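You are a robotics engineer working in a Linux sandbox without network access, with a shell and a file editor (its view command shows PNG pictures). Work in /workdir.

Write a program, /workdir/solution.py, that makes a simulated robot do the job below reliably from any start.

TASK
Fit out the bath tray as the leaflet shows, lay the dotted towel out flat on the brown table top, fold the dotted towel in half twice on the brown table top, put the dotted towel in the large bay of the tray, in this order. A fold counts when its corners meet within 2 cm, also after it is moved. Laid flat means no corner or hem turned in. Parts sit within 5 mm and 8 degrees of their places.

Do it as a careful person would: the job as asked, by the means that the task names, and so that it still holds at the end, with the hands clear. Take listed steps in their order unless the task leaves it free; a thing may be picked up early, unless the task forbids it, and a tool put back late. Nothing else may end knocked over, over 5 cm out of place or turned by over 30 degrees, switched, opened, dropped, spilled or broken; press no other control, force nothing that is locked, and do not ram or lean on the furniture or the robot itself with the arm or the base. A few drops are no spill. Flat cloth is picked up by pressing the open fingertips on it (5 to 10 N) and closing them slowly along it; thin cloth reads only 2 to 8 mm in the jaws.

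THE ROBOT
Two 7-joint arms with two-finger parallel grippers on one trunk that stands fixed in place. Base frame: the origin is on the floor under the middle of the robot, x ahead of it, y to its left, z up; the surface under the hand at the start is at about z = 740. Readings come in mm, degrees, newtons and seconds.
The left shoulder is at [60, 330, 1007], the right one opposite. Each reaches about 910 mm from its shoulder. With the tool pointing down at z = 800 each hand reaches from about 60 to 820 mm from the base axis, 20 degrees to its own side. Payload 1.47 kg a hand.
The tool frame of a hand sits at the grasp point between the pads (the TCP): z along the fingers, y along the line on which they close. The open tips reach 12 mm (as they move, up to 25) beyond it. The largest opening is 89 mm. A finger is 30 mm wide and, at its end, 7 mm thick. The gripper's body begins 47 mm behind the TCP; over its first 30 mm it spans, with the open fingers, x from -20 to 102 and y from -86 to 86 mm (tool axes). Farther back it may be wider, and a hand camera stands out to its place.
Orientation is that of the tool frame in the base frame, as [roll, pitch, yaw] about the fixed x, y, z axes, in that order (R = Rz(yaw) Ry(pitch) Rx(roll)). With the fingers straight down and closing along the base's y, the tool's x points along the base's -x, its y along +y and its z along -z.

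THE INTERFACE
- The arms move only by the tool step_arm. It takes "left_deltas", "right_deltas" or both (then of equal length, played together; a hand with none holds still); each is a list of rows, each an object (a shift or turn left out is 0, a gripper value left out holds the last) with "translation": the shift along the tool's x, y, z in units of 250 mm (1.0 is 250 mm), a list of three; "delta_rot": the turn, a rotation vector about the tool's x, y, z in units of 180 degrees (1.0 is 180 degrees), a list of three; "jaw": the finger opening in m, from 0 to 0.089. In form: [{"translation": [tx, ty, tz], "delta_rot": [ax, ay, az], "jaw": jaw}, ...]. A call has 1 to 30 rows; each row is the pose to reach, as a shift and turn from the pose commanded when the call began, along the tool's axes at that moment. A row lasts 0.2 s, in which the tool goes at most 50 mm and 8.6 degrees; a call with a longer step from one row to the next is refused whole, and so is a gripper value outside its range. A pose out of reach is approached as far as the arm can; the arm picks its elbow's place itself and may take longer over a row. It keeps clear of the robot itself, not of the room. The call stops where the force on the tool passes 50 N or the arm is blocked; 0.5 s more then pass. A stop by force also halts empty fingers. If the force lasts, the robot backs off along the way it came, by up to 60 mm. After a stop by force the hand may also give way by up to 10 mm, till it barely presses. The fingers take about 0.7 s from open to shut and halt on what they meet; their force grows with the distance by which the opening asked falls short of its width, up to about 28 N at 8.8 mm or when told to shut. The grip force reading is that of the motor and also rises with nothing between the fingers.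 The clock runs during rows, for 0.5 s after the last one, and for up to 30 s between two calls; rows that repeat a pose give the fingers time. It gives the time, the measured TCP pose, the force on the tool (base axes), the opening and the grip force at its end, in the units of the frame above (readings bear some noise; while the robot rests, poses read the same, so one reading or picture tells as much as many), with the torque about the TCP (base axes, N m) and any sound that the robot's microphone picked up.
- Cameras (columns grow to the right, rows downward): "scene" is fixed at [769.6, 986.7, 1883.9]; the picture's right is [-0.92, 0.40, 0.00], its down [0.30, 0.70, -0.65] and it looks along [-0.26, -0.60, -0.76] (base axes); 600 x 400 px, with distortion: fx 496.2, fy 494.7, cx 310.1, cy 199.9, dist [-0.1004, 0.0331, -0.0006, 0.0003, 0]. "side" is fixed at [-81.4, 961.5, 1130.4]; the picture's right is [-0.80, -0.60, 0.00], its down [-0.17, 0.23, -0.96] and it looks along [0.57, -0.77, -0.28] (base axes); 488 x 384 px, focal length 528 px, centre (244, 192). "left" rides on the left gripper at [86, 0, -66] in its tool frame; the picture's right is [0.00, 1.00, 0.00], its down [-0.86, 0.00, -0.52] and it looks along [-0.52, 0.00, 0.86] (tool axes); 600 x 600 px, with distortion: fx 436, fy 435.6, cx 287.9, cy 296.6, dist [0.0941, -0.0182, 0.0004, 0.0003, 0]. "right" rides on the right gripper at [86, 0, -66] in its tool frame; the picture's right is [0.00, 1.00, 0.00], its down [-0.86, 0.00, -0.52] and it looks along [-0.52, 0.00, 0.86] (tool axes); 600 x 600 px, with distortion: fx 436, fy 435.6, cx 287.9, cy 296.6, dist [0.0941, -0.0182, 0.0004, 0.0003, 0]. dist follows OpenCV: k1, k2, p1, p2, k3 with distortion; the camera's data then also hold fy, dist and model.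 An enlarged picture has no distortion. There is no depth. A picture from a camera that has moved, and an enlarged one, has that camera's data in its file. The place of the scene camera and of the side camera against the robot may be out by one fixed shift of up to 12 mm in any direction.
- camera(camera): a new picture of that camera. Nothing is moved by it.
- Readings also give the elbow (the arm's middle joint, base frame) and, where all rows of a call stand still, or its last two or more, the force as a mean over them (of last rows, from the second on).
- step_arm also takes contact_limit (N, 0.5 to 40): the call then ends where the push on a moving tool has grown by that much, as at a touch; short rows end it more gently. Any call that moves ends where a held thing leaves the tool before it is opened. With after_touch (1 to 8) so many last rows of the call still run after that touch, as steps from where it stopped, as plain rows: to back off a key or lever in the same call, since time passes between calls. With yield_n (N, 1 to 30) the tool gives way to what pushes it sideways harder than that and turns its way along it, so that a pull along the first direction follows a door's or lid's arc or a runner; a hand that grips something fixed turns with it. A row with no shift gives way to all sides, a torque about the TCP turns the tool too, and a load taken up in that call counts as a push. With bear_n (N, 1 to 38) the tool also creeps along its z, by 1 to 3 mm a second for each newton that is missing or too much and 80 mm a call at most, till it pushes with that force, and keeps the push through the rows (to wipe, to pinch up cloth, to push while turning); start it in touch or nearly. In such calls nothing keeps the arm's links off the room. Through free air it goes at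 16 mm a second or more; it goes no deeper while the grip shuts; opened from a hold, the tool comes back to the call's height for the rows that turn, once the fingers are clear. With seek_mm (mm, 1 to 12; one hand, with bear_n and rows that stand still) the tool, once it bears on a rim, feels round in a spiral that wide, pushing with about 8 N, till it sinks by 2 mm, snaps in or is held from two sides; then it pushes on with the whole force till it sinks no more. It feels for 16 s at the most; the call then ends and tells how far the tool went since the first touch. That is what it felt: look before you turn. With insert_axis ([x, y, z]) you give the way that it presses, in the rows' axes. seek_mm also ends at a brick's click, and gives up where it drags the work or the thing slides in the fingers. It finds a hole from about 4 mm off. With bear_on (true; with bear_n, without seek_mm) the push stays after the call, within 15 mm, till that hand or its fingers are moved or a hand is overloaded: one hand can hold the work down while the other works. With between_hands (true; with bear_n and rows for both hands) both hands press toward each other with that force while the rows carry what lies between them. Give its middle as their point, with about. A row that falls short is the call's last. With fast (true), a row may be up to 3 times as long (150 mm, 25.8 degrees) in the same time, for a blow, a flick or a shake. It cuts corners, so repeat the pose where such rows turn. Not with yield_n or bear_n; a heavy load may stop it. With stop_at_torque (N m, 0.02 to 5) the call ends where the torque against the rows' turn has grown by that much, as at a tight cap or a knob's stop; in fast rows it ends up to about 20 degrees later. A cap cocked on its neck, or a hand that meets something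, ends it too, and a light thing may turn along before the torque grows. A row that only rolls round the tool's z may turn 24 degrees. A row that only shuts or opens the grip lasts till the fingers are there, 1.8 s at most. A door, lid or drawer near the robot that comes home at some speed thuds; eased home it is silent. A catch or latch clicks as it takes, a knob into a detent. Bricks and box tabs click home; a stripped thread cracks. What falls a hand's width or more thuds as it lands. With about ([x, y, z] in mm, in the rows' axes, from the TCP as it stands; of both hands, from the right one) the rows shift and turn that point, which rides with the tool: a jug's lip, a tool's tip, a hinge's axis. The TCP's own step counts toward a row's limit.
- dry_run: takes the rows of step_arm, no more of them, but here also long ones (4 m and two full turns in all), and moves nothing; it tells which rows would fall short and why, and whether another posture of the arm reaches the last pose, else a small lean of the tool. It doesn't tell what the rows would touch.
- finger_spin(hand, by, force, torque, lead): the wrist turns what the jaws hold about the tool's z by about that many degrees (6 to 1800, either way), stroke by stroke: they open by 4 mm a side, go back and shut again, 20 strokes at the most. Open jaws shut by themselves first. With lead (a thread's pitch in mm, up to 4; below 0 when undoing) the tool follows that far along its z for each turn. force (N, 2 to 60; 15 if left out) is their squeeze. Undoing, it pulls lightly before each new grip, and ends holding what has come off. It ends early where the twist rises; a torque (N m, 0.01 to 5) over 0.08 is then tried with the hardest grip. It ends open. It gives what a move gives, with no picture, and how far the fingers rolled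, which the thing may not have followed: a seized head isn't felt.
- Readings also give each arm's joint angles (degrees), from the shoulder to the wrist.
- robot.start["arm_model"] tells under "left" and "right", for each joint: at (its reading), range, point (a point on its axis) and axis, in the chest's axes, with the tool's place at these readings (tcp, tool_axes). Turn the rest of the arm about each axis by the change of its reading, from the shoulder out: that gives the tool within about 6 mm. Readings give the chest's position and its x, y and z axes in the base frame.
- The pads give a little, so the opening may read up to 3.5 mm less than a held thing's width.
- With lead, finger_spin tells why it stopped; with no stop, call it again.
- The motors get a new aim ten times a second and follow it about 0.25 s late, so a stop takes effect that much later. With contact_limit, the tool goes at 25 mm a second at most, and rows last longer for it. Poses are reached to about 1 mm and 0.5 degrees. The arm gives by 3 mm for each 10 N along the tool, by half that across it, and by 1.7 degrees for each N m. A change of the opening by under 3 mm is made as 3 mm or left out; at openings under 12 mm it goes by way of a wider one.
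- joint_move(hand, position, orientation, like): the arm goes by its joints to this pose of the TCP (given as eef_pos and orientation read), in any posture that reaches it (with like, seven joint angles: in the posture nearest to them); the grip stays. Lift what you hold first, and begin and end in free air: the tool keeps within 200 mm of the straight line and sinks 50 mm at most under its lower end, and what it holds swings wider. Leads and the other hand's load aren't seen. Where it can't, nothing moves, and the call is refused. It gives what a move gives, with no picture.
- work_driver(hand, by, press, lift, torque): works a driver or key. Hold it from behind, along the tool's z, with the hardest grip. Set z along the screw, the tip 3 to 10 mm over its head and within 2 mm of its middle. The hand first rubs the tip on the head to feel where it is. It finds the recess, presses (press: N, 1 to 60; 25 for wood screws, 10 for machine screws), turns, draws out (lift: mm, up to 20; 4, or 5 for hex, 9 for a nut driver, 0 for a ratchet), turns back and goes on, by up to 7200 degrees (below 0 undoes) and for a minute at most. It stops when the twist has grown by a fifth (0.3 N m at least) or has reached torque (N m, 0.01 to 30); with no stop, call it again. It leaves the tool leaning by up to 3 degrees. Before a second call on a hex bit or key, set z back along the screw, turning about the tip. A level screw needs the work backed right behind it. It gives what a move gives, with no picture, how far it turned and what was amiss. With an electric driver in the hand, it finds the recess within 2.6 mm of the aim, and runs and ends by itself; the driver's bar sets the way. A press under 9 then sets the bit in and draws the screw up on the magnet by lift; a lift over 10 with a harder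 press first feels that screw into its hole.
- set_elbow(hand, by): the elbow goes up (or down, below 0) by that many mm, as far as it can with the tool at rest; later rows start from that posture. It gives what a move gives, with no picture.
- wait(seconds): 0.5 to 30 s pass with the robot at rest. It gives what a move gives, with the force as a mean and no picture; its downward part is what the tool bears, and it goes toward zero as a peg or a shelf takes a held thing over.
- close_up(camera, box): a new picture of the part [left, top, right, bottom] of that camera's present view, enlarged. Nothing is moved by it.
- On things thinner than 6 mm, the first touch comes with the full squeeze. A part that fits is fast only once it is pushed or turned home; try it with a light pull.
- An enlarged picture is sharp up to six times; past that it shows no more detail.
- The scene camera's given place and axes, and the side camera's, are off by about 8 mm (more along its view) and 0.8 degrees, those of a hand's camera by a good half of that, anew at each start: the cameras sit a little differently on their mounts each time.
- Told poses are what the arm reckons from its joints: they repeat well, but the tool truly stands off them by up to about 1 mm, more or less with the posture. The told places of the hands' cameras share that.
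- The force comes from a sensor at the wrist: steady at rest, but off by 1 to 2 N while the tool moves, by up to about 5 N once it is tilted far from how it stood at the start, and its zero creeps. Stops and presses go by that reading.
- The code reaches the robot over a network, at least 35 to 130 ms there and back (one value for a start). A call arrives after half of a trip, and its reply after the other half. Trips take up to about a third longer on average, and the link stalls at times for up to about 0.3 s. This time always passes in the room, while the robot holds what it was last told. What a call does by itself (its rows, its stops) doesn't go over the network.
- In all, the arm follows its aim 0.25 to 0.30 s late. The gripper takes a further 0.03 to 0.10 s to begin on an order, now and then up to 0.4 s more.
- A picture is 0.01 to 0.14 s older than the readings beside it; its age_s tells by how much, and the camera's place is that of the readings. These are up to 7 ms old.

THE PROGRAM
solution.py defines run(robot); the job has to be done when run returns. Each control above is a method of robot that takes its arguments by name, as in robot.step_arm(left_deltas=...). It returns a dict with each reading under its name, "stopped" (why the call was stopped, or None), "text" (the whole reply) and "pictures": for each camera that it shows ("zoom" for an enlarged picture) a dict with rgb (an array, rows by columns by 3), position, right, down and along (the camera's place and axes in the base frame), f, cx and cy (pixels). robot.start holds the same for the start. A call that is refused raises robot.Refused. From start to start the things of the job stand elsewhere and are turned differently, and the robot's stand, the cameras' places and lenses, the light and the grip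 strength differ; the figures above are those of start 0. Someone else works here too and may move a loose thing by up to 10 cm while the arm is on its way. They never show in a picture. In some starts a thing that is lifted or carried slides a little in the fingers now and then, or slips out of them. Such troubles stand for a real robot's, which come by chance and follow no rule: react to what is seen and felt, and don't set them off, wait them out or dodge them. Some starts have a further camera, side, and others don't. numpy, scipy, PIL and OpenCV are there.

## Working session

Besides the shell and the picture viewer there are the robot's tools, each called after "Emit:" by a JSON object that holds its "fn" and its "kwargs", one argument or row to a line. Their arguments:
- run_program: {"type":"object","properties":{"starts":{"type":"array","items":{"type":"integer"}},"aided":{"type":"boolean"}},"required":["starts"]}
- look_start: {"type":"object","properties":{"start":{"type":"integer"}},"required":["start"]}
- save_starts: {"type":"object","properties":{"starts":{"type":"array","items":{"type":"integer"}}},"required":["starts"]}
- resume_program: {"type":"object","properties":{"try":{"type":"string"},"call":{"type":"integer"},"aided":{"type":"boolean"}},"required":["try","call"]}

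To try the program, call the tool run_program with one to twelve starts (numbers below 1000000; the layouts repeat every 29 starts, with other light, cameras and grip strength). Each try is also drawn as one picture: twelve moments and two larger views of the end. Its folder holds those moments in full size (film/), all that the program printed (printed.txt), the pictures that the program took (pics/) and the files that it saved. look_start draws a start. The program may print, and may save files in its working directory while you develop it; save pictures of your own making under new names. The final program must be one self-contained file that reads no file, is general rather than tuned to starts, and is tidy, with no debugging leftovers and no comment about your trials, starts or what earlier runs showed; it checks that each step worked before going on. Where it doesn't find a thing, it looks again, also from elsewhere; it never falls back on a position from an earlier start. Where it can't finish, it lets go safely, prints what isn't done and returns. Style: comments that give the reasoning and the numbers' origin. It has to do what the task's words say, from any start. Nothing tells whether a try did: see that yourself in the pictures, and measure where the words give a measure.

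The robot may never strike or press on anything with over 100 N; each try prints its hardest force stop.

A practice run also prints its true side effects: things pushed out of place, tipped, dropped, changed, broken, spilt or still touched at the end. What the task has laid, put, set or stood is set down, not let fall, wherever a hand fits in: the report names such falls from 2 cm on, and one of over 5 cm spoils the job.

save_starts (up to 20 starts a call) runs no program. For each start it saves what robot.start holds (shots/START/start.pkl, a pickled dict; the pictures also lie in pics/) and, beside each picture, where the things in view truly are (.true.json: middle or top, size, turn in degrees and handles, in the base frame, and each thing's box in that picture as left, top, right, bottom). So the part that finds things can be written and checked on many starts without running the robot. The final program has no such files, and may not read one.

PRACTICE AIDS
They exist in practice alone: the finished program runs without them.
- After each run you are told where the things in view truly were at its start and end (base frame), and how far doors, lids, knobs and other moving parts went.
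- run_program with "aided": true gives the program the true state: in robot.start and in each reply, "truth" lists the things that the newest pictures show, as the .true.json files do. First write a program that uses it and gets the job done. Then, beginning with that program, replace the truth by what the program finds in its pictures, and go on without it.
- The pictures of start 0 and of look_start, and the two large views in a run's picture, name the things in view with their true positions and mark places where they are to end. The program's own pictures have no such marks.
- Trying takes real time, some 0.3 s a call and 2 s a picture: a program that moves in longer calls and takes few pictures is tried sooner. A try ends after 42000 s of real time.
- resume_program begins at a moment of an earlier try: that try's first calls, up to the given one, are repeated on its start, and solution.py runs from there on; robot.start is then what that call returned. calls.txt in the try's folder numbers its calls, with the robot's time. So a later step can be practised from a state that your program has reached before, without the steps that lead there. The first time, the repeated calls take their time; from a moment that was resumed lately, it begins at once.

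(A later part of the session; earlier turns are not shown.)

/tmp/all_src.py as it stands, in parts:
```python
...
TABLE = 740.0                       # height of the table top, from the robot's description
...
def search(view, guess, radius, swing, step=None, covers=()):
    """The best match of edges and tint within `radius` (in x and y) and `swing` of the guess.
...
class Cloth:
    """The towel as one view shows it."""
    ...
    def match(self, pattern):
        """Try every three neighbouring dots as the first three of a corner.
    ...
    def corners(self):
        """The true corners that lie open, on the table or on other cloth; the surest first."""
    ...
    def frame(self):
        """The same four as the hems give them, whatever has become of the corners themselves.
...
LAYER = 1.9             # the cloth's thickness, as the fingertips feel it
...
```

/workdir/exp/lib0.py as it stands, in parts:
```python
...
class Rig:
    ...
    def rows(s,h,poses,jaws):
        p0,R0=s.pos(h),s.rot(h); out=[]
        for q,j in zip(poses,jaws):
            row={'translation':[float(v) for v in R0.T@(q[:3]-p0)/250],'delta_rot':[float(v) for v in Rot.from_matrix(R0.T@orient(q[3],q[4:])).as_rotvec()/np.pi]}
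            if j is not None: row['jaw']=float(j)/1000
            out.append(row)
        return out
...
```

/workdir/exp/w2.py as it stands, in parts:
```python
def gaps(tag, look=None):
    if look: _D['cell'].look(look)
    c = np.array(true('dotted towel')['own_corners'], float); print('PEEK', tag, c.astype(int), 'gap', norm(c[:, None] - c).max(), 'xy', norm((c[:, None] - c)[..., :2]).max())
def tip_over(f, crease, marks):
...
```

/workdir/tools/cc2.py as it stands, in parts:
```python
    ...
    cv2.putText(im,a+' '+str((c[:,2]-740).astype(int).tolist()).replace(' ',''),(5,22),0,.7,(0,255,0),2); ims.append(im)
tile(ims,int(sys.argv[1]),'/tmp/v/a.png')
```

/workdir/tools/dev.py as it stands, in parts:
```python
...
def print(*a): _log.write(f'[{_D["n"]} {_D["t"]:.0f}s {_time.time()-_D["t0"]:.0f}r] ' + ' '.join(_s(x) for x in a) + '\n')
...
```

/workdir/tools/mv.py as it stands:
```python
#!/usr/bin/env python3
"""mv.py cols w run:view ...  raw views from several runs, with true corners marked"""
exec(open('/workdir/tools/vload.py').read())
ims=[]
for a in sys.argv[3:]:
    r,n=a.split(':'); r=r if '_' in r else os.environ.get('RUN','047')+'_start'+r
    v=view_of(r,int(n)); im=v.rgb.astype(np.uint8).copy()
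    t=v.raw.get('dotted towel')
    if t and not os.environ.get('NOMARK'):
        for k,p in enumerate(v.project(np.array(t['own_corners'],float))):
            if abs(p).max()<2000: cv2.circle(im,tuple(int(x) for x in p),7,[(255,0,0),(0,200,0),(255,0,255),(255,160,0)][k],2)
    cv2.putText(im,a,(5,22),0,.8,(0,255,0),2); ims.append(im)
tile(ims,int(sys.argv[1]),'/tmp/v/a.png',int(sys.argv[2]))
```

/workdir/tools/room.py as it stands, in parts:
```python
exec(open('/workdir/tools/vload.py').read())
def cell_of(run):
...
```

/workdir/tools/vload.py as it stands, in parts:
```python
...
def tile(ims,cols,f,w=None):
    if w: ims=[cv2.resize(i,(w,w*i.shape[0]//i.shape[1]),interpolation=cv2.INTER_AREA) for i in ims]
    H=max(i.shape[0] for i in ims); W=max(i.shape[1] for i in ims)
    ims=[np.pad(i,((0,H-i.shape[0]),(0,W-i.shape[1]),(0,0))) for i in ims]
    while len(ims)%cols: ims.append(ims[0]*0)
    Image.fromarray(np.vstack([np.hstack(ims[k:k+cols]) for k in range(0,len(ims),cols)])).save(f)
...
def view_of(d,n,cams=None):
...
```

```bash
cd /workdir; cat > tools/spk.py <<'E'
#!/usr/bin/env python3
import sys,re,glob,numpy as np
for g in sys.argv[1:]:
  for d in sorted(glob.glob('/workdir/runs/'+g)):
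    L=open(d+'/log.txt').read().split('\n'); rows=[]
    for l in L:
        m=re.search(r'PEEK (held|hung|rim|trail|low|down|opened) (\[\[.*?\]\])(.*)',l)
        if m and '.' in m[2]: rows.append((m[1],np.array(eval(m[2])),m[3]))
        m=re.search(r'TOP .*area \S+ (\[\[.*?\]\]) open',l)
        if m and rows: rows.append(('end',np.array(eval(m[1]),float)+.5,''))
    if not rows: continue
    print(d[-3:])
    for t,c,r in rows: print(f'  {t:7s}',c[0].round().astype(int),' '.join(f'c{k}'+str((c[k]-c[0]).round().astype(int).tolist()).replace(' ','').ljust(14) for k in (1,2,3)),r)
E
python3 tools/spk.py '059_start43[568]' '059_start44[0158]'
```

```text
435
  held    [468 124 741] c1[-2,0,4]       c2[6,3,5]        c3[-6,6,5]        [295.0,47.0,744.0] 4.0
  hung    [ 333 -358  868] c1[-19,9,-3]     c2[-31,7,-9]     c3[-35,4,6]       [305.0,-280.0,1046.0] 3.3
  rim     [ 338 -362  751] c1[-8,14,-3]     c2[-12,12,-9]    c3[-11,9,6]       [391.0,-279.0,916.0] 3.3
  trail   [ 385 -369  747] c1[-7,13,4]      c2[-13,9,7]      c3[-1,7,5]        [465.0,-280.0,861.0] 3.3
  low     [ 390 -367  747] c1[-7,12,4]      c2[-13,9,6]      c3[-1,6,5]        [515.0,-280.0,814.0] 3.3
  down    [ 389 -368  747] c1[-8,14,4]      c2[-14,10,6]     c3[-2,7,5]        [541.0,-281.0,770.0] 3.3
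  opened  [ 389 -368  747] c1[-8,14,4]      c2[-14,10,6]     c3[-2,7,5]       
  end     [ 390 -368  748] c1[-8,14,4]      c2[-14,10,6]     c3[-2,7,5]       
436
  held    [519  69 741] c1[0,4,3]        c2[1,1,9]        c3[-13,12,15]     [345.0,-7.0,743.0] 4.0
  hung    [ 391 -401  870] c1[-16,-1,-5]    c2[-17,-3,-5]    c3[-32,-5,7]      [356.0,-330.0,1046.0] 3.6
  rim     [ 394 -411  753] c1[-9,6,-6]      c2[-11,4,-6]     c3[-21,5,10]      [441.0,-330.0,916.0] 3.6
  trail   [ 447 -417  747] c1[-8,5,1]       c2[-10,3,2]      c3[-1,1,9]        [515.0,-330.0,860.0] 3.6
  low     [ 446 -418  747] c1[-8,6,1]       c2[-11,4,2]      c3[-1,2,9]        [565.0,-331.0,814.0] 3.6
  down    [ 444 -418  747] c1[-8,6,1]       c2[-10,4,2]      c3[-1,2,9]        [590.0,-330.0,777.0] 3.6
  opened  [ 444 -418  747] c1[-8,6,1]       c2[-10,4,2]      c3[-1,2,9]       
  end     [ 444 -418  748] c1[-8,6,1]       c2[-10,4,2]      c3[0,2,9]        
438
  held    [518  46 741] c1[3,1,1]        c2[3,8,1]        c3[-8,12,16]      [343.0,-34.0,741.0] 4.4
  hung    [ 381 -449  865] c1[-10,5,-5]     c2[-13,-2,-3]    c3[-38,-2,6]      [354.0,-378.0,1046.0] 4.1
  rim     [ 388 -455  747] c1[-5,6,-3]      c2[-12,2,-2]     c3[-23,4,12]      [440.0,-378.0,916.0] 4.1
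  trail   [ 379 -459  775] c1[-4,6,-2]      c2[-6,1,3]       c3[-2,2,22]       [514.0,-379.0,862.0] 4.1
  low     [ 432 -461  747] c1[-8,6,0]       c2[-9,3,3]       c3[-1,5,19]       [564.0,-380.0,815.0] 3.7
  down    [ 432 -461  747] c1[-8,6,0]       c2[-9,3,3]       c3[-1,5,19]       [591.0,-379.0,777.0] 3.7
  opened  [ 432 -461  747] c1[-8,6,0]       c2[-9,3,3]       c3[-1,5,19]      
  end     [ 432 -460  748] c1[-8,6,0]       c2[-9,3,3]       c3[-1,5,19]      
440
  held    [513  47 741] c1[1,-3,3]       c2[4,0,14]       c3[-6,7,15]       [343.0,-34.0,742.0] 4.9
  hung    [ 382 -504  874] c1[-15,4,-3]     c2[-24,3,-9]     c3[-34,1,2]       [355.0,-427.0,1046.0] 4.1
  rim     [ 388 -511  757] c1[-6,8,-4]      c2[-16,8,-6]     c3[-19,7,7]       [441.0,-430.0,916.0] 4.1
  trail   [ 446 -516  747] c1[-6,7,0]       c2[-12,9,12]     c3[-5,8,14]       [514.0,-429.0,860.0] 4.1
  low     [ 446 -516  747] c1[-6,7,0]       c2[-12,9,12]     c3[-4,9,15]       [565.0,-429.0,814.0] 3.5
  down    [ 444 -516  747] c1[-5,7,0]       c2[-12,9,12]     c3[-4,9,15]       [592.0,-430.0,778.0] 3.5
  opened  [ 444 -516  747] c1[-5,7,0]       c2[-12,9,12]     c3[-4,9,15]      
  end     [ 444 -516  748] c1[-5,8,0]       c2[-11,9,12]     c3[-4,9,15]      
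441
  held    [516  41 741] c1[3,3,1]        c2[2,4,3]        c3[-6,8,7]        [346.0,-35.0,742.0] 4.8
  hung    [ 394 -546  873] c1[-8,-2,-5]     c2[-37,-8,-6]    c3[-45,-4,3]      [356.0,-479.0,1046.0] 3.6
  rim     [ 394 -560  755] c1[-3,3,-6]      c2[-8,3,-6]      c3[-18,7,5]       [441.0,-479.0,915.0] 3.6
  trail   [ 452 -565  747] c1[-8,3,0]       c2[-9,2,2]       c3[-4,6,7]        [517.0,-480.0,861.0] 3.6
  low     [ 452 -566  747] c1[-8,4,0]       c2[-9,3,2]       c3[-5,7,7]        [565.0,-479.0,813.0] 3.6
  down    [ 450 -566  747] c1[-8,4,0]       c2[-9,3,2]       c3[-4,7,7]        [592.0,-479.0,777.0] 3.6
  opened  [ 450 -566  747] c1[-8,4,0]       c2[-9,3,2]       c3[-4,7,7]       
  end     [ 450 -566  748] c1[-8,4,0]       c2[-9,3,2]       c3[-4,7,7]       
445
  held    [414  52 741] c1[7,0,2]        c2[5,1,5]        c3[2,-2,14]       [241.0,-30.0,741.0] 4.8
  hung    [ 291 -504  869] c1[-8,7,-10]     c2[-23,-4,-7]    c3[-36,2,-2]      [256.0,-430.0,1046.0] 4.1
  rim     [ 297 -511  750] c1[0,10,-7]      c2[-19,2,-5]     c3[-28,9,2]       [341.0,-428.0,915.0] 4.1
  trail   [ 287 -512  761] c1[-6,8,-6]      c2[-13,0,2]      c3[-20,5,14]      [416.0,-430.0,860.0] 4.1
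  low     [ 344 -518  747] c1[-11,6,0]      c2[-7,-1,4]      c3[-5,4,16]       [466.0,-429.0,814.0] 4.1
  down    [ 341 -518  747] c1[-11,6,0]      c2[-7,-1,4]      c3[-5,4,15]       [495.0,-430.0,771.0] 4.1
  opened  [ 341 -518  747] c1[-11,6,0]      c2[-7,0,4]       c3[-5,4,15]      
  end     [ 342 -518  748] c1[-11,6,0]      c2[-7,0,3]       c3[-5,4,15]      
448
  held    [ 367 -111  755] c1[10,-6,4]      c2[1,5,-7]       c3[-2,14,-4]      [394.0,-30.0,740.0] 4.9
  hung    [ 380 -406 1065] c1[-21,-54,-38]  c2[56,-9,-4]     c3[16,-6,-1]      [407.0,-481.0,1046.0] 4.3
  rim     [ 473 -400  936] c1[-32,-37,-35]  c2[37,-7,-3]     c3[10,-10,-1]     [492.0,-479.0,916.0] 4.3
  trail   [ 552 -401  884] c1[-34,-37,-36]  c2[44,-13,-8]    c3[11,-9,-2]      [566.0,-480.0,862.0] 4.3
  low     [ 611 -398  838] c1[-44,-23,-23]  c2[26,-9,-10]    c3[6,-10,-3]      [616.0,-478.0,814.0] 4.3
  down    [ 642 -399  806] c1[-15,7,-6]     c2[22,-9,-11]    c3[5,-11,-3]      [642.0,-480.0,782.0] 4.3
  opened  [ 664 -397  779] c1[-11,7,2]      c2[6,-9,-5]      c3[2,-15,4]      
  end     [ 684 -398  754] c1[-12,8,7]      c2[3,-10,-4]     c3[6,-14,-4]     
```

```bash
cd /workdir; python3 tools/dh.py 059_start457 | cut -c1-170 | head -24; python3 tools/dh.py 059_start462 | cut -c1-170 | head -22; awk '/> pick_up/{f=1} f' runs/059_start457/log.txt | grep -E "> take|> close_on|PINCHED|STRETCHED|TOP|> slide|let_go" | cut -c1-330 | head -14;  awk '/> pick_up/{f=1} f' runs/059_start462/log.txt | grep -E "> take|> close_on|PINCHED|STRETCHED|TOP|> slide|let_go" | cut -c1-330 | head -14
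```

```text
ROOM [721.7,-26.7] [6.0,280.3]
[191] v45 0.23  >slide
[200] v46 0.25  >takepp S439 >lay_open
[223] v49 0.48  >takeC S357
[243] v51 0.40 
[245] v52 0.40  >takepC S440 >lay_open
[270] v55 0.34  >takep S439 >lay_open
[284] v57 0.47  >takeC S263 >lay_open
[298] v59 0.55  >takeC S440 >lay_open
[312] v61 0.48  >takep S363
[332] v63 0.78 
[334] v64 0.77  >takeCp S282 >lay_open
[362] v68 0.39  >takeCp S283 >lay_open
[388] v71 0.44  >takepp S302 >lay_open
[417] v75 0.44  >takepp S337
[447] v79 0.96 486,-28|745,-11|750,362|437,348 [280,306,407,411] [16,7,23,1] >iron >iron
[459] v80 0.96 494,-48^16|756,-21|751,355|439,331 [303,307,407,402] [13,7,2,0] >iron
[466] v81 0.96 494,-50^16|756,-21|751,355|438,330 [300,308,405,402] [10,7,2,1] >faces4545 >slide S349
ROOM [642.5,-46.6] [27.0,260.1]
[204] v48 0.20  >takeCp !!F59 S440 >lay_open
[228] v51 0.41  >takeC S438 >lay_open
[242] v53 0.28  >takep S440 >lay_open
[265] v56 0.26  >takepp S383
[299] v60 0.35 
[301] v61 0.35  >takeCp S440 >lay_open
[326] v64 0.42  >takep S345
[346] v66 0.94 325,305|625,357|623,-32|302,-17 [322,325,367,390] [2,3,0,3] >takepp S320
[377] v69 0.93 633,274|332,324^21|319,-43|631,-35^12 [326,316,384,366] [3,3,14,1] >iron
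[384] v70 0.94 633,274|332,324^21|319,-43|637,-40 [327,316,384,365] [3,3,7,2] >takepp S311 >lay_open
[407] v73 0.57  >takep S400 >lay_open
[423] v75 0.47  >takep S264 >lay_open
[441] v77 0.47  >takepp S440 >lay_open
[463] v80 0.42  >takep S290 >lay_open
[482] v82 0.46  >takeCC S217 >draw_out
[191 389s 569r] TOP view45 area 0.227 [[629,-132,741],[741,-152,752],[527,-165,761],[445,-146,742]] open 0.22 top 801.0  frame [[441,-371],[437,-157],[730,-155],[677,-42]] sides [361,266,213,125] blunt [172,12,5,17] tips [<C- 447,-147 a-9 s0.67 f1.0>,<pt 739,-157 a159 s0.27 f1.0>,<pt 697,-68 a-155 s0.20 f1.0>,<pt 528,-83 a-41 s0
[191 389s 569r] > slide {right:<pt 739,-157 a159 s0.27 f1.0>} {right:[[-45,130]]} 747.6 45
[200 416s 647r] TOP view46 area 0.251 [[584,-50,741],[690,-41,745],[564,-160,760],[451,-166,744]] open 0.25 top 798.0  frame [[446,-186],[565,57],[695,-494],[593,39]] sides [397,33,271,543] blunt [19,10,327,2] tips [<C- 654,-142 a166 s0.75 f0.8>,<pt 690,-41 a141 s0.22 f1.0>,<pt 580,56 a-93 s0.20 f1.0>,<pt 451,-167 a18 s0.17 f1.0
[200 416s 647r] > take right:[<pt 451,-167 a18 s0.17 f1.0>,1] 46 left:[<pt 667,27 a-122 s0.11 f1.0>,-1] 46
[203 425s 654r] > close_on right:[<pt 452,-167 a17 s0.17 f1.0>,1] 46
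[207 435s 691r] PINCHED {right:2.5}
[209 439s 715r] > close_on left:[<C+ 669,32 a-111 s0.64 f1.0>,-1] 46
[215 450s 786r] PINCHED {left:2.5}
[217 459s 851r] STRETCHED 439.7 {right:2.5,left:2.5}
[218 463s 881r] > let_go right [-0.0,-1.0]
[223 472s 936r] TOP view49 area 0.481 [[493,339,744],[674,375,741],[496,142,744],[693,-7,747]] open 0.48 top 772.0  frame [[669,23],[493,341],[733,-38],[683,433]] sides [89,211,363,474] blunt [3,2,37,30] tips [<C+ 495,341 a-19 s1.00 f1.0>,<C- 496,142 a13 s1.00 f1.0>,<C- 686,-9 a80 s0.63 f0.8>,<pt 731,3 a140 s0.19 f1.0>]
[223 472s 936r] > take right:[<C- 496,142 a13 s1.00 f1.0>,1] 46
[225 478s 968r] > close_on right:[<C- 495,142 a12 s1.00 f1.0>,1] 46
[229 486s 1019r] PINCHED {right:2.0}
[204 427s 633r] TOP view48 area 0.205 [[485,-97,741],[575,-148,747],[410,-86,752],[314,-134,741]] open 0.2 top 808.0  frame [[201,-255],[120,33],[581,-120],[592,-75]] sides [404,484,299,47] blunt [165,255,12,22] tips [<C- 315,-135 a6 s0.95 f1.0>,<pt 577,-150 a153 s0.18 f1.0>,<pt 569,-68 a-141 s0.14 f1.0>,<pt 416,-194 a112 s0.14 
[204 427s 633r] > take right:[<C- 315,-135 a6 s0.95 f1.0>,1] 46 left:[<pt 577,-150 a153 s0.18 f1.0>,-1] 46
[207 436s 640r] > close_on right:[<C- 317,-133 a6 s0.95 f1.0>,1] 46
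[211 443s 670r] PINCHED {right:11.6}
[214 451s 705r] > close_on left:[<pt 576,-146 a149 s0.22 f1.0>,-1] 46
[220 463s 781r] PINCHED {left:2.0}
[222 474s 834r] STRETCHED 440.9 {right:11.6,left:2.0}
[223 479s 856r] > let_go left [0.0,1.0]
[228 488s 881r] TOP view51 area 0.415 [[396,445,741],[631,436,756],[429,248,744],[404,139,748]] open 0.4 top 792.0  frame [[343,204],[433,451],[484,-29],[701,439]] sides [273,269,263,516] blunt [15,12,182,57] tips [<C- 405,138 a72 s0.88 f1.0>,<pt 392,442 a-33 s0.27 f1.0>,<pt 646,427 a-177 s0.20 f1.0>,<pt 532,211 a167 s0.15 f1.0>
[228 488s 882r] > take left:[<C- 405,138 a72 s0.88 f1.0>,1] 46
[230 491s 885r] > close_on left:[<C- 403,138 a68 s0.85 f1.0>,1] 46
[234 499s 912r] PINCHED {left:2.9}
[236 506s 945r] STRETCHED 438.8 {right:11.6,left:2.9}
[237 511s 967r] > let_go left [0.0,1.0]
```

```bash
cd /workdir; ls -d runs/049* runs/05[0-3]*; for d in runs/049* runs/05[0-3]*; do echo == $d; grep -E "PEEK|TRY|wad|variant" $d/log.txt | cut -c1-170 | head -14; done
```

```text
runs/049_start304
runs/050_start304
runs/051_start304
runs/052_start304
runs/053_start304
== runs/049_start304
== runs/050_start304
[14 883s 53r] PEEK shut w 10.2
[18 888s 74r] PEEK regrip 0 45 0 w 10.9
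[18 888s 74r] PEEK after [[467,55,748],[449,59,751],[460,52,741],[463,51,742]] gap 18.7 xy 18.4
[22 898s 110r] PEEK regrip 0 22 0 w 9.0
[22 898s 110r] PEEK after [[461,51,749],[440,56,751],[455,50,741],[457,49,742]] gap 21.7 xy 21.6
[26 904s 143r] PEEK regrip 12 45 0 w 4.5
[26 904s 143r] PEEK after [[467,50,749],[443,56,751],[461,49,741],[463,48,741]] gap 24.8 xy 24.7
[32 925s 231r] PEEK end [[379,-450,756],[403,-458,758],[383,-457,747],[382,-450,749]] gap 25.4 xy 25.3
== runs/051_start304
[5 856s 17r] PEEK ironed [[524,55,747],[510,57,752],[516,52,741],[519,51,742]] gap 15.0 xy 14.1
[13 877s 42r] PEEK tipped [[533,57,747],[519,58,752],[525,54,741],[528,53,742]] gap 14.9 xy 14.0
[23 899s 79r] PEEK shut w 9.3 [[479,55,748],[463,57,751],[472,52,741],[474,51,742]] gap 16.4 xy 16.1
[29 919s 155r] PEEK end [[365,-467,753],[397,-482,755],[378,-465,747],[368,-455,747]] gap 40.4 xy 39.6
== runs/052_start304
[24 903s 101r] PEEK shut w 11.5 [[254,-92,726],[258,-106,743],[279,-100,715],[264,-88,726]] gap 35.5 xy 26.2
[30 916s 166r] PEEK laid [[580,-307,759],[570,-296,767],[370,-430,748],[569,-314,762]] gap 243.6 xy 243.4
[34 924s 180r] PEEK end [[581,-299,747],[572,-298,761],[370,-430,748],[573,-309,747]] gap 248.4 xy 248.4
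== runs/053_start304
[24 901s 98r] PEEK shut w 4.8 [[266,-102,752],[277,-108,755],[272,-98,743],[270,-97,743]] gap 17.7 xy 13.0
[30 915s 181r] PEEK laid [[572,-303,783],[557,-292,781],[571,-312,771],[570,-310,776]] gap 26.4 xy 24.4
[34 922s 194r] PEEK end [[583,-301,753],[567,-292,759],[578,-309,747],[581,-308,747]] gap 24.4 xy 21.3
```

```bash
cd /workdir; for r in 057_start357 058_start407 059_start443 059_start448 059_start441 059_start438 059_start440 058_start423; do echo $r $(awk '/> stow/{f=1} f' runs/$r/log.txt | grep -E "look right|> take$|> swivel| w(9|10|8)\.[0-9] g" | sed -E 's/.*(view[0-9]+).*/\1/; s/.*> (take|swivel).*/\1/; s/.* (w[0-9.]+) g.*/\1/' | tr '\n' ' '); done
```

```text
057_start357 swivel view82 view85 view87 view92 view94
058_start407 swivel view75 view76 w9.2 take view77 swivel swivel view80 view81 take view82 view83
059_start443 swivel swivel view84 view85 take view86 swivel swivel view89 view90 take view91
059_start448 swivel view84 view85 w10.4 take view86 swivel swivel view89 view90 take view91
059_start441 swivel view73 view74 take view75
059_start438 swivel view77 view78 take view79
059_start440 swivel view75 view76 take view77
058_start423 swivel view73 view74 take view75 view76 view77
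```

```bash
cd /workdir; cat > /tmp/sp.py <<'E'
exec(open('/workdir/tools/vload.py').read())
ims=[]
for r,n in (('058_start407',76),('059_start448',85),('059_start443',85),('059_start441',74),('059_start438',78),('059_start440',76)):
    v=view_of(r,n); im=v.rgb.astype(np.uint8)[60:460].copy(); t=v.raw['dotted towel']
    cv2.putText(im,r[-3:]+' top %s'%t.get('top_z'),(5,22),0,.7,(255,0,0),2); ims.append(im)
tile(ims,3,'/tmp/v/a.png')
E
python3 /tmp/sp.py; cat exp/w2.py | head -24
```

```text
def gaps(tag, look=None):
    if look: _D['cell'].look(look)
    c = np.array(true('dotted towel')['own_corners'], float); print('PEEK', tag, c.astype(int), 'gap', norm(c[:, None] - c).max(), 'xy', norm((c[:, None] - c)[..., :2]).max())
def tip_over(f, crease, marks):
    cell = f.cell; pose = f.point_at('right', crease, TABLE, 0)
    cell.move({'right': [shifted(pose, [*along * crease.inward, rise]) for along, rise in marks]}, step=8)
    cell.move({'right': shifted(cell.pose('right'), 70 * UP)}); gaps('tipped', 'right')
_tbf = Folder.take_by_faces
def take_by_faces(self, corners, grasps, top):
    if MARKS: tip_over(self, grasps[0].rest[0].moved(corners[0].place), MARKS)
    _tbf(self, corners, grasps, top); gaps('shut w %.1f' % self.cell.opening('right'), 'right')
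Folder.take_by_faces = take_by_faces
def run(robot):
    cell, f = resumed(robot, RUN); f.refolds = 0; cell.view_tray = lambda: None
    for place, angle, depth in IRONS:
        f.iron({'right': Tip(np.array(place, float), toward(angle))}, TABLE + 4 * LAYER, depth); gaps('ironed', 'right')
    f.stow(); f.overview(400, 754); gaps('end')
RUN, LIMIT, PICS = '048', 900, 0
IRONS = [((518, 57), 225, 65)]
MARKS = [(-10, 30), (-10, 18), (0, 13), (10, 7), (16, 3), (16, 3), (16, 14)]
```

View /tmp/v/a.png

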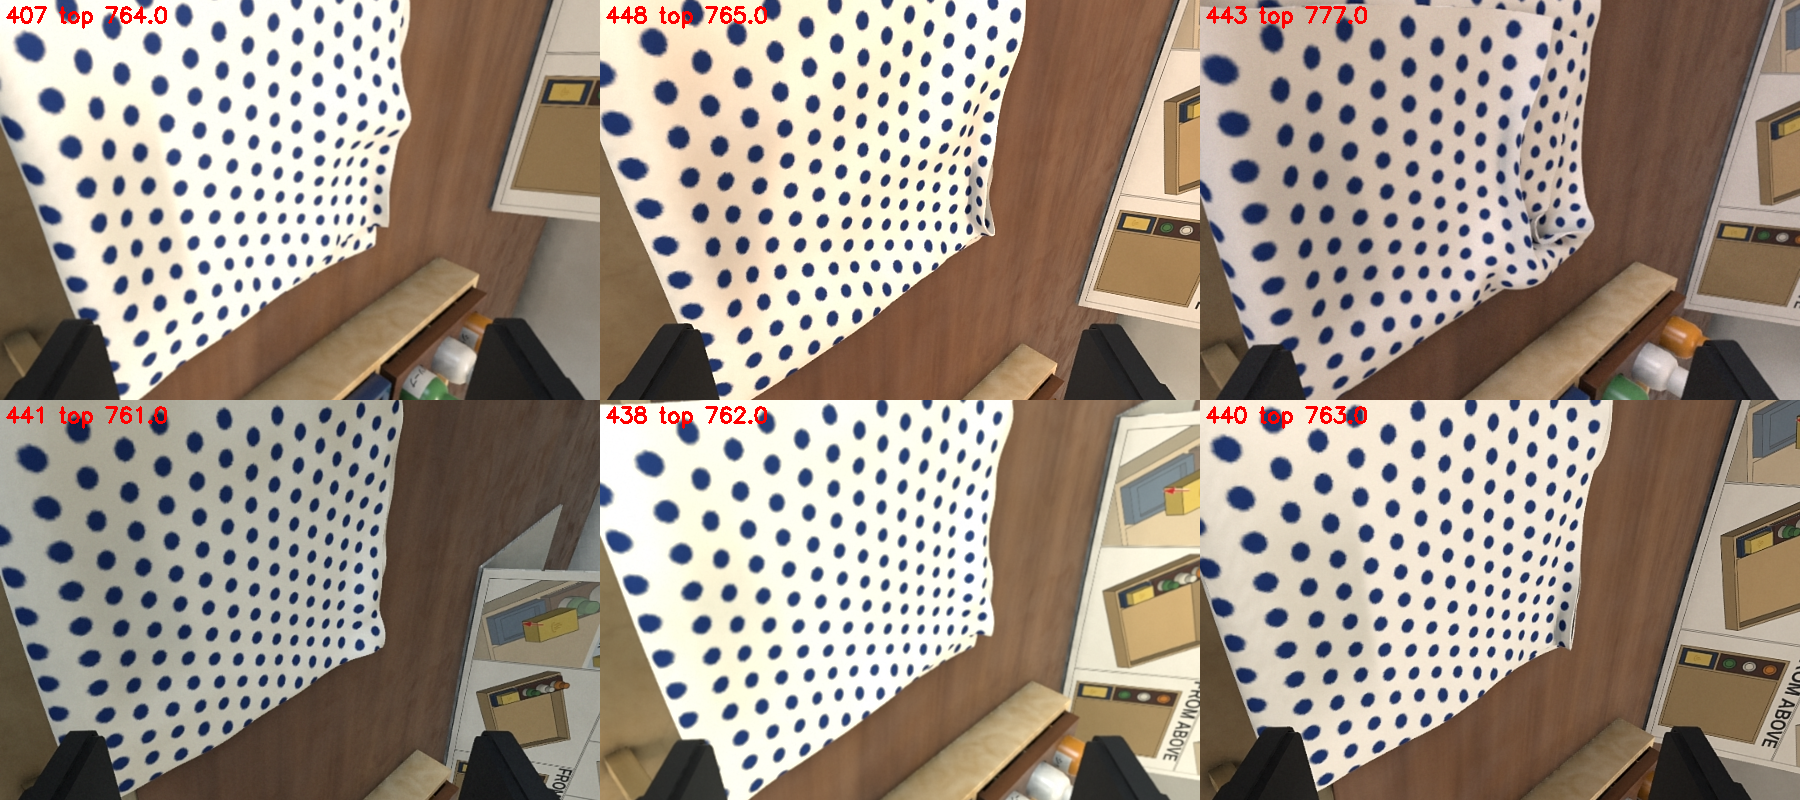

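```bash
cd /workdir; for s in 443 441 436; do awk '/> swivel/{f=1;n=0} f&&n<9{print;n++}' runs/059_start$s/log.txt | cut -c1-170 | head -$([ $s = 443 ] && echo 18 || echo 8); echo; done; python3 tools/mv.py 3 500 059_start443:79 059_start443:80 059_start443:81 2>&1 | tail -3; grep -E "TOP" runs/059_start443/log.txt | cut -c1-170 | tail -8
```

```text
[410 909s 2270r] > swivel [495.7,-24.9] 94.0 747.6
[411 911s 2271r]   . set_e l0 [443.3,-17.6,979.7,180.0,20.9,0.1] F[-0.3,-0.2,0.3] w88.8 g0 q[-38,-10,83,121,-8,45,51]
[412 915s 2273r]   . step_ l14 [379.1,591.5,1022.4,261.4,0.3,-0.0] F[-0.5,-0.7,0.4] w88.8 g0 q[-48,-13,7,121,2,71,40]
[413 918s 2276r]   . step_ r11 [496.5,-26.5,837.4,3.9,0.2,-0.1] F[0.3,-0.5,-0.4] w70.0 g0 q[14,22,22,112,-11,47,-141]
[414 920s 2277r]   . step_ r2 [495.6,-24.5,790.7,4.0,-0.2,0.3] F[0.2,-0.6,-0.1] w70.0 g0 q[15,28,21,113,-14,42,-140]
[415 922s 2283r]   . step_ r8 [496.0,-24.1,771.7,4.0,0.3,0.2] F[0.3,-0.3,0.3] w70.0 g0 q[16,30,20,114,-16,39,-138]
[415 922s 2283r]   . stopped: stopped in row 8 (right hand): the force on the tool changed by as much as was asked; the 
[416 928s 2306r]   . step_ r23 [519.6,-1.9,783.0,-89.9,-0.2,-0.2] F[0.5,-0.1,-0.1] w70.0 g0 q[35,32,1,105,0,43,-54]
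[417 929s 2309r]   . step_ r2 [520.1,-0.5,863.5,-89.9,-0.2,-0.1] F[0.4,-0.2,-0.2] w70.0 g0 q[34,25,1,102,-1,54,-54]
[420 937s 2316r] > swivel [508.7,-31.2] 79.5 747.6
[421 942s 2319r]   . step_ l14 [378.0,588.3,1019.6,259.3,0.3,0.1] F[-0.4,-0.4,-0.2] w88.8 g0 q[-45,-14,5,122,1,71,39]
[422 948s 2322r]   . step_ r18 [506.3,-31.9,834.9,-10.4,-0.3,0.2] F[0.1,-0.5,-0.2] w70.0 g0 q[40,22,-7,111,4,47,-139]
[423 949s 2323r]   . step_ r1 [508.4,-31.1,791.5,-10.4,0.1,-0.1] F[-0.4,-0.4,0.0] w70.0 g0 q[39,27,-6,112,4,41,-138]
[424 951s 2329r]   . step_ r8 [509.3,-31.2,762.2,-10.4,0.1,-0.1] F[-0.2,-0.9,2.1] w70.0 g0 q[39,30,-5,112,4,38,-139]
[425 956s 2349r]   . step_ r21 [519.8,-2.2,779.3,-90.0,0.0,0.1] F[0.2,-0.3,-0.4] w70.0 g0 q[55,34,-21,105,17,44,-66]
[426 957s 2351r]   . step_ r2 [519.9,-1.1,860.6,-90.0,0.1,0.1] F[0.1,-0.7,-0.6] w70.0 g0 q[56,26,-23,102,12,54,-63]
[426 957s 2351r] > stow
[427 960s 2352r]   . step_ r11 [378.3,-438.2,1021.8,-144.8,-0.1,0.0] F[-0.8,-0.4,0.4] w88.8 g0 q[31,-38,-39,133,-23,79,-32]

[326 671s 1735r] > swivel [474.3,-34.9] 90.8 747.6
[327 676s 1738r]   . step_ l14 [382.5,539.4,1019.2,259.4,0.0,0.1] F[0.4,0.5,0.0] w88.8 g0 q[-35,-18,2,127,1,71,46]
[328 680s 1740r]   . step_ r14 [474.6,-34.2,836.8,0.5,-0.0,0.1] F[0.8,0.5,0.1] w69.6 g0 q[-1,22,39,118,-18,47,-132]
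[329 681s 1742r]   . step_ r2 [474.0,-36.3,790.3,1.0,-0.0,0.1] F[1.0,0.7,0.2] w69.6 g0 q[1,27,36,119,-24,41,-129]
[330 684s 1748r]   . step_ r8 [475.2,-35.7,763.0,1.0,-0.0,0.1] F[0.4,-0.3,1.7] w69.6 g1 q[3,31,33,119,-27,38,-127]
[330 684s 1748r]   . stopped: stopped in row 8 (right hand): the force on the tool changed by as much as was asked; the 
[331 688s 1776r]   . step_ r19 [473.6,-34.7,781.1,-90.2,0.2,-0.1] F[0.2,0.1,-0.1] w69.6 g0 q[19,24,17,120,-12,37,-46]
[332 690s 1777r]   . step_ r2 [474.7,-35.0,860.6,-90.1,-0.2,-0.3] F[0.2,0.7,0.2] w69.6 g0 q[17,16,20,116,-7,49,-49]

[427 961s 1903r] > swivel [472.6,-30.3] 90.8 747.6
[428 966s 1906r]   . step_ l14 [380.0,587.8,1022.3,265.1,0.2,0.1] F[-0.3,-0.2,0.0] w88.8 g0 q[-40,-13,1,122,0,71,46]
[429 969s 1908r]   . step_ r11 [473.3,-29.5,836.1,0.6,0.2,-0.1] F[0.6,-0.6,0.2] w69.9 g0 q[17,18,20,118,-9,45,-138]
[430 970s 1909r]   . step_ r2 [472.2,-30.3,791.4,1.2,0.0,-0.2] F[0.1,-0.4,0.4] w69.9 g0 q[18,24,19,119,-12,39,-137]
[431 973s 1916r]   . step_ r8 [472.4,-30.1,763.5,0.7,-0.3,0.2] F[-0.1,-0.6,1.9] w69.9 g0 q[18,27,18,119,-13,36,-136]
[431 973s 1916r]   . stopped: stopped in row 8 (right hand): the force on the tool changed by as much as was asked; the 
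[432 978s 1947r]   . step_ r22 [472.5,-3.8,781.2,-89.9,0.3,0.1] F[0.2,-0.5,0.2] w69.9 g0 q[36,26,2,116,-2,38,-51]
[433 979s 1948r]   . step_ r2 [472.8,-2.2,861.6,-89.9,0.3,0.1] F[0.3,-0.2,0.4] w69.9 g0 q[36,18,3,113,-1,50,-51]

[343 761s 1867r] TOP view68 area 0.514 [[440,402,743],[441,399,741],[438,-11,742],[431,-9,743]] open 0.51 top 755.0  frame [[432,-10],[439,400],[594,-16],[600,399]] sides
[374 832s 2033r] TOP view72 area 0.499 [[445,391,743],[447,389,741],[383,-15,741],[383,-15,743]] open 0.5 top 757.0  frame [[378,-13],[446,389],[534,-27],[603,360]] sides
[410 909s 2270r] TOP view81 area 0.258 [[414,68,743],[417,68,741],[408,65,744],[408,75,742]] open 0.27 top 764.0  frame [[423,-134],[405,76],[583,-112],[573,70]] sides [1
[420 937s 2315r] TOP view82 area 0.257 [[452,77,743],[454,76,741],[477,74,746],[447,87,741]] open 0.26 top 777.0  frame [[413,-114],[446,86],[568,-143],[608,45]] sides [1
[430 965s 2357r] TOP view83 area 0.258 [[614,77,743],[614,75,741],[612,56,746],[623,85,741]] open 0.26 top 777.0  frame [[420,-81],[420,77],[617,-82],[620,85]] sides [197
[454 1027s 2465r] TOP view87 area 0.260 [[446,94,743],[449,93,741],[465,92,746],[439,102,741]] open 0.26 top 776.0  frame [[441,-100],[438,101],[598,-105],[605,96]] sides
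[463 1054s 2499r] TOP view88 area 0.261 [[424,-73,743],[424,-71,741],[429,-59,747],[415,-81,741]] open 0.26 top 774.0  frame [[415,-80],[425,87],[618,-82],[626,77]] sides
[493 1112s 2647r] TOP view91 area 0.265 [[678,-251,748],[680,-259,747],[670,-260,753],[683,-243,747]] open 0.27 top 787.0  frame [[479,-410],[472,-251],[678,-411],[682,-2
```

```bash
cd /workdir; sed -n 30,60p tools/vload.py | cut -c1-250; cat > tools/ds.py <<'E'
exec(open('/workdir/tools/vload.py').read())
import re
out=[]
for d in sorted(sum((glob.glob(f'/workdir/runs/{r}_start*') for r in sys.argv[1:]),[])):
    step=None
    try: L=open(d+'/log.txt').read().split('\n')
    except: continue
    for l in L:
        m=re.match(r'\[(\d+) .*?\] > (stow|inspect|fold_again|fold|unfold|spread|smooth)\b',l)
        if m: step=m[2]
        m=re.search(r'TOP view(\d+) area (\S+) (\[\[.*?\]\]) open.*frame (\[\[.*?\]\]) sides',l)
        if m and step in ('stow','inspect','fold_again'):
            v=view_of(d.split('/')[-1],int(m[1])); fr=np.array(eval(m[4]),float); c=np.array(v.raw['dotted towel']['own_corners'],float)
            top={'stow':TABLE+4*LAYER,'inspect':746+4*LAYER,'fold_again':TABLE+2*LAYER}[step]
            cl=Cloth(v,fr.mean(0),330,top+1); f=cl.frame()
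            out.append(dict(run=d.split('/')[-1],view=int(m[1]),step=step,true=c,frame=[(t.place,t.inward,t.missing) for t in f],corners=[(t.place,t.inward,t.hems,t.score,t.free) for t in cl.corners()],outline=cl.outline,cam=v.picture['position'] if hasattr(v,'picture') else None,top=top+1,area=cl.area))
pickle.dump(out,open('/tmp/ds.pkl','wb')); print(len(out))
E
time python3 tools/ds.py 048 055 057 058 059
```

```text
    Image.fromarray(np.vstack([np.hstack(ims[k:k+cols]) for k in range(0,len(ims),cols)])).save(f)
BY={k.name:k for k in NAMES.values()}
def view_of(d,n,cams=None):
    s=pickle.load(open(f'/workdir/runs/{d}/views/{n}.pkl','rb'))
    pic=dict(s['pic']); pic['rgb']=cv2.imdecode(pic['rgb'],1)
    if cams is None: c=Camera(); c.mount=s['mount']
    else: c=cams[s['hand']]
    c.table_tones=s['tones']
    v=View(pic,c,s['pos'],s['rot'],s['w']); v.s=s; v.number=n
    v.things={BY[k]:Thing(BY[k],*t) for k,t in s['things'].items()}
    v.true=true_things(s['truth'] or []); v.raw={t['name']:t for t in s['truth'] or []}
    v.loads={h:Thing(BY[t[0]],s['pos']+s['rot']@t[1],s['rot']@t[2]) for h,t in s['loads'].items() if h==s['hand']}
    return v
np.set_printoptions(precision=2,suppress=True,linewidth=200)
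def cell_of(run):
    """a Cell (without a robot) with the state saved by that run"""
    s=pickle.load(open(f'/workdir/runs/{run}/state.pkl','rb')); by={k.name:k for k in NAMES.values()}
    class R: start={}
    c=Cell(R()); c.things={by[n]:Thing(by[n],*v) for n,v in s['things'].items()}; c.leaflet,c.heap,c.table_edge=s['leaflet'],s['heap'],s['edge']
    for h,(m,t) in s['cams'].items(): c.cameras[h].mount,c.cameras[h].table_tones=m,t
    back,side=c.table_edge+700,c.things[TRAY].centre[1]-370
    c.walls=np.vstack([grid([back],np.arange(side,800,40),range(740,1400,40)),grid(np.arange(100,back,40),[side],range(740,1400,40))])
    return c
257
real	1m27.325s
user	1m26.250s
sys	0m5.344s
```

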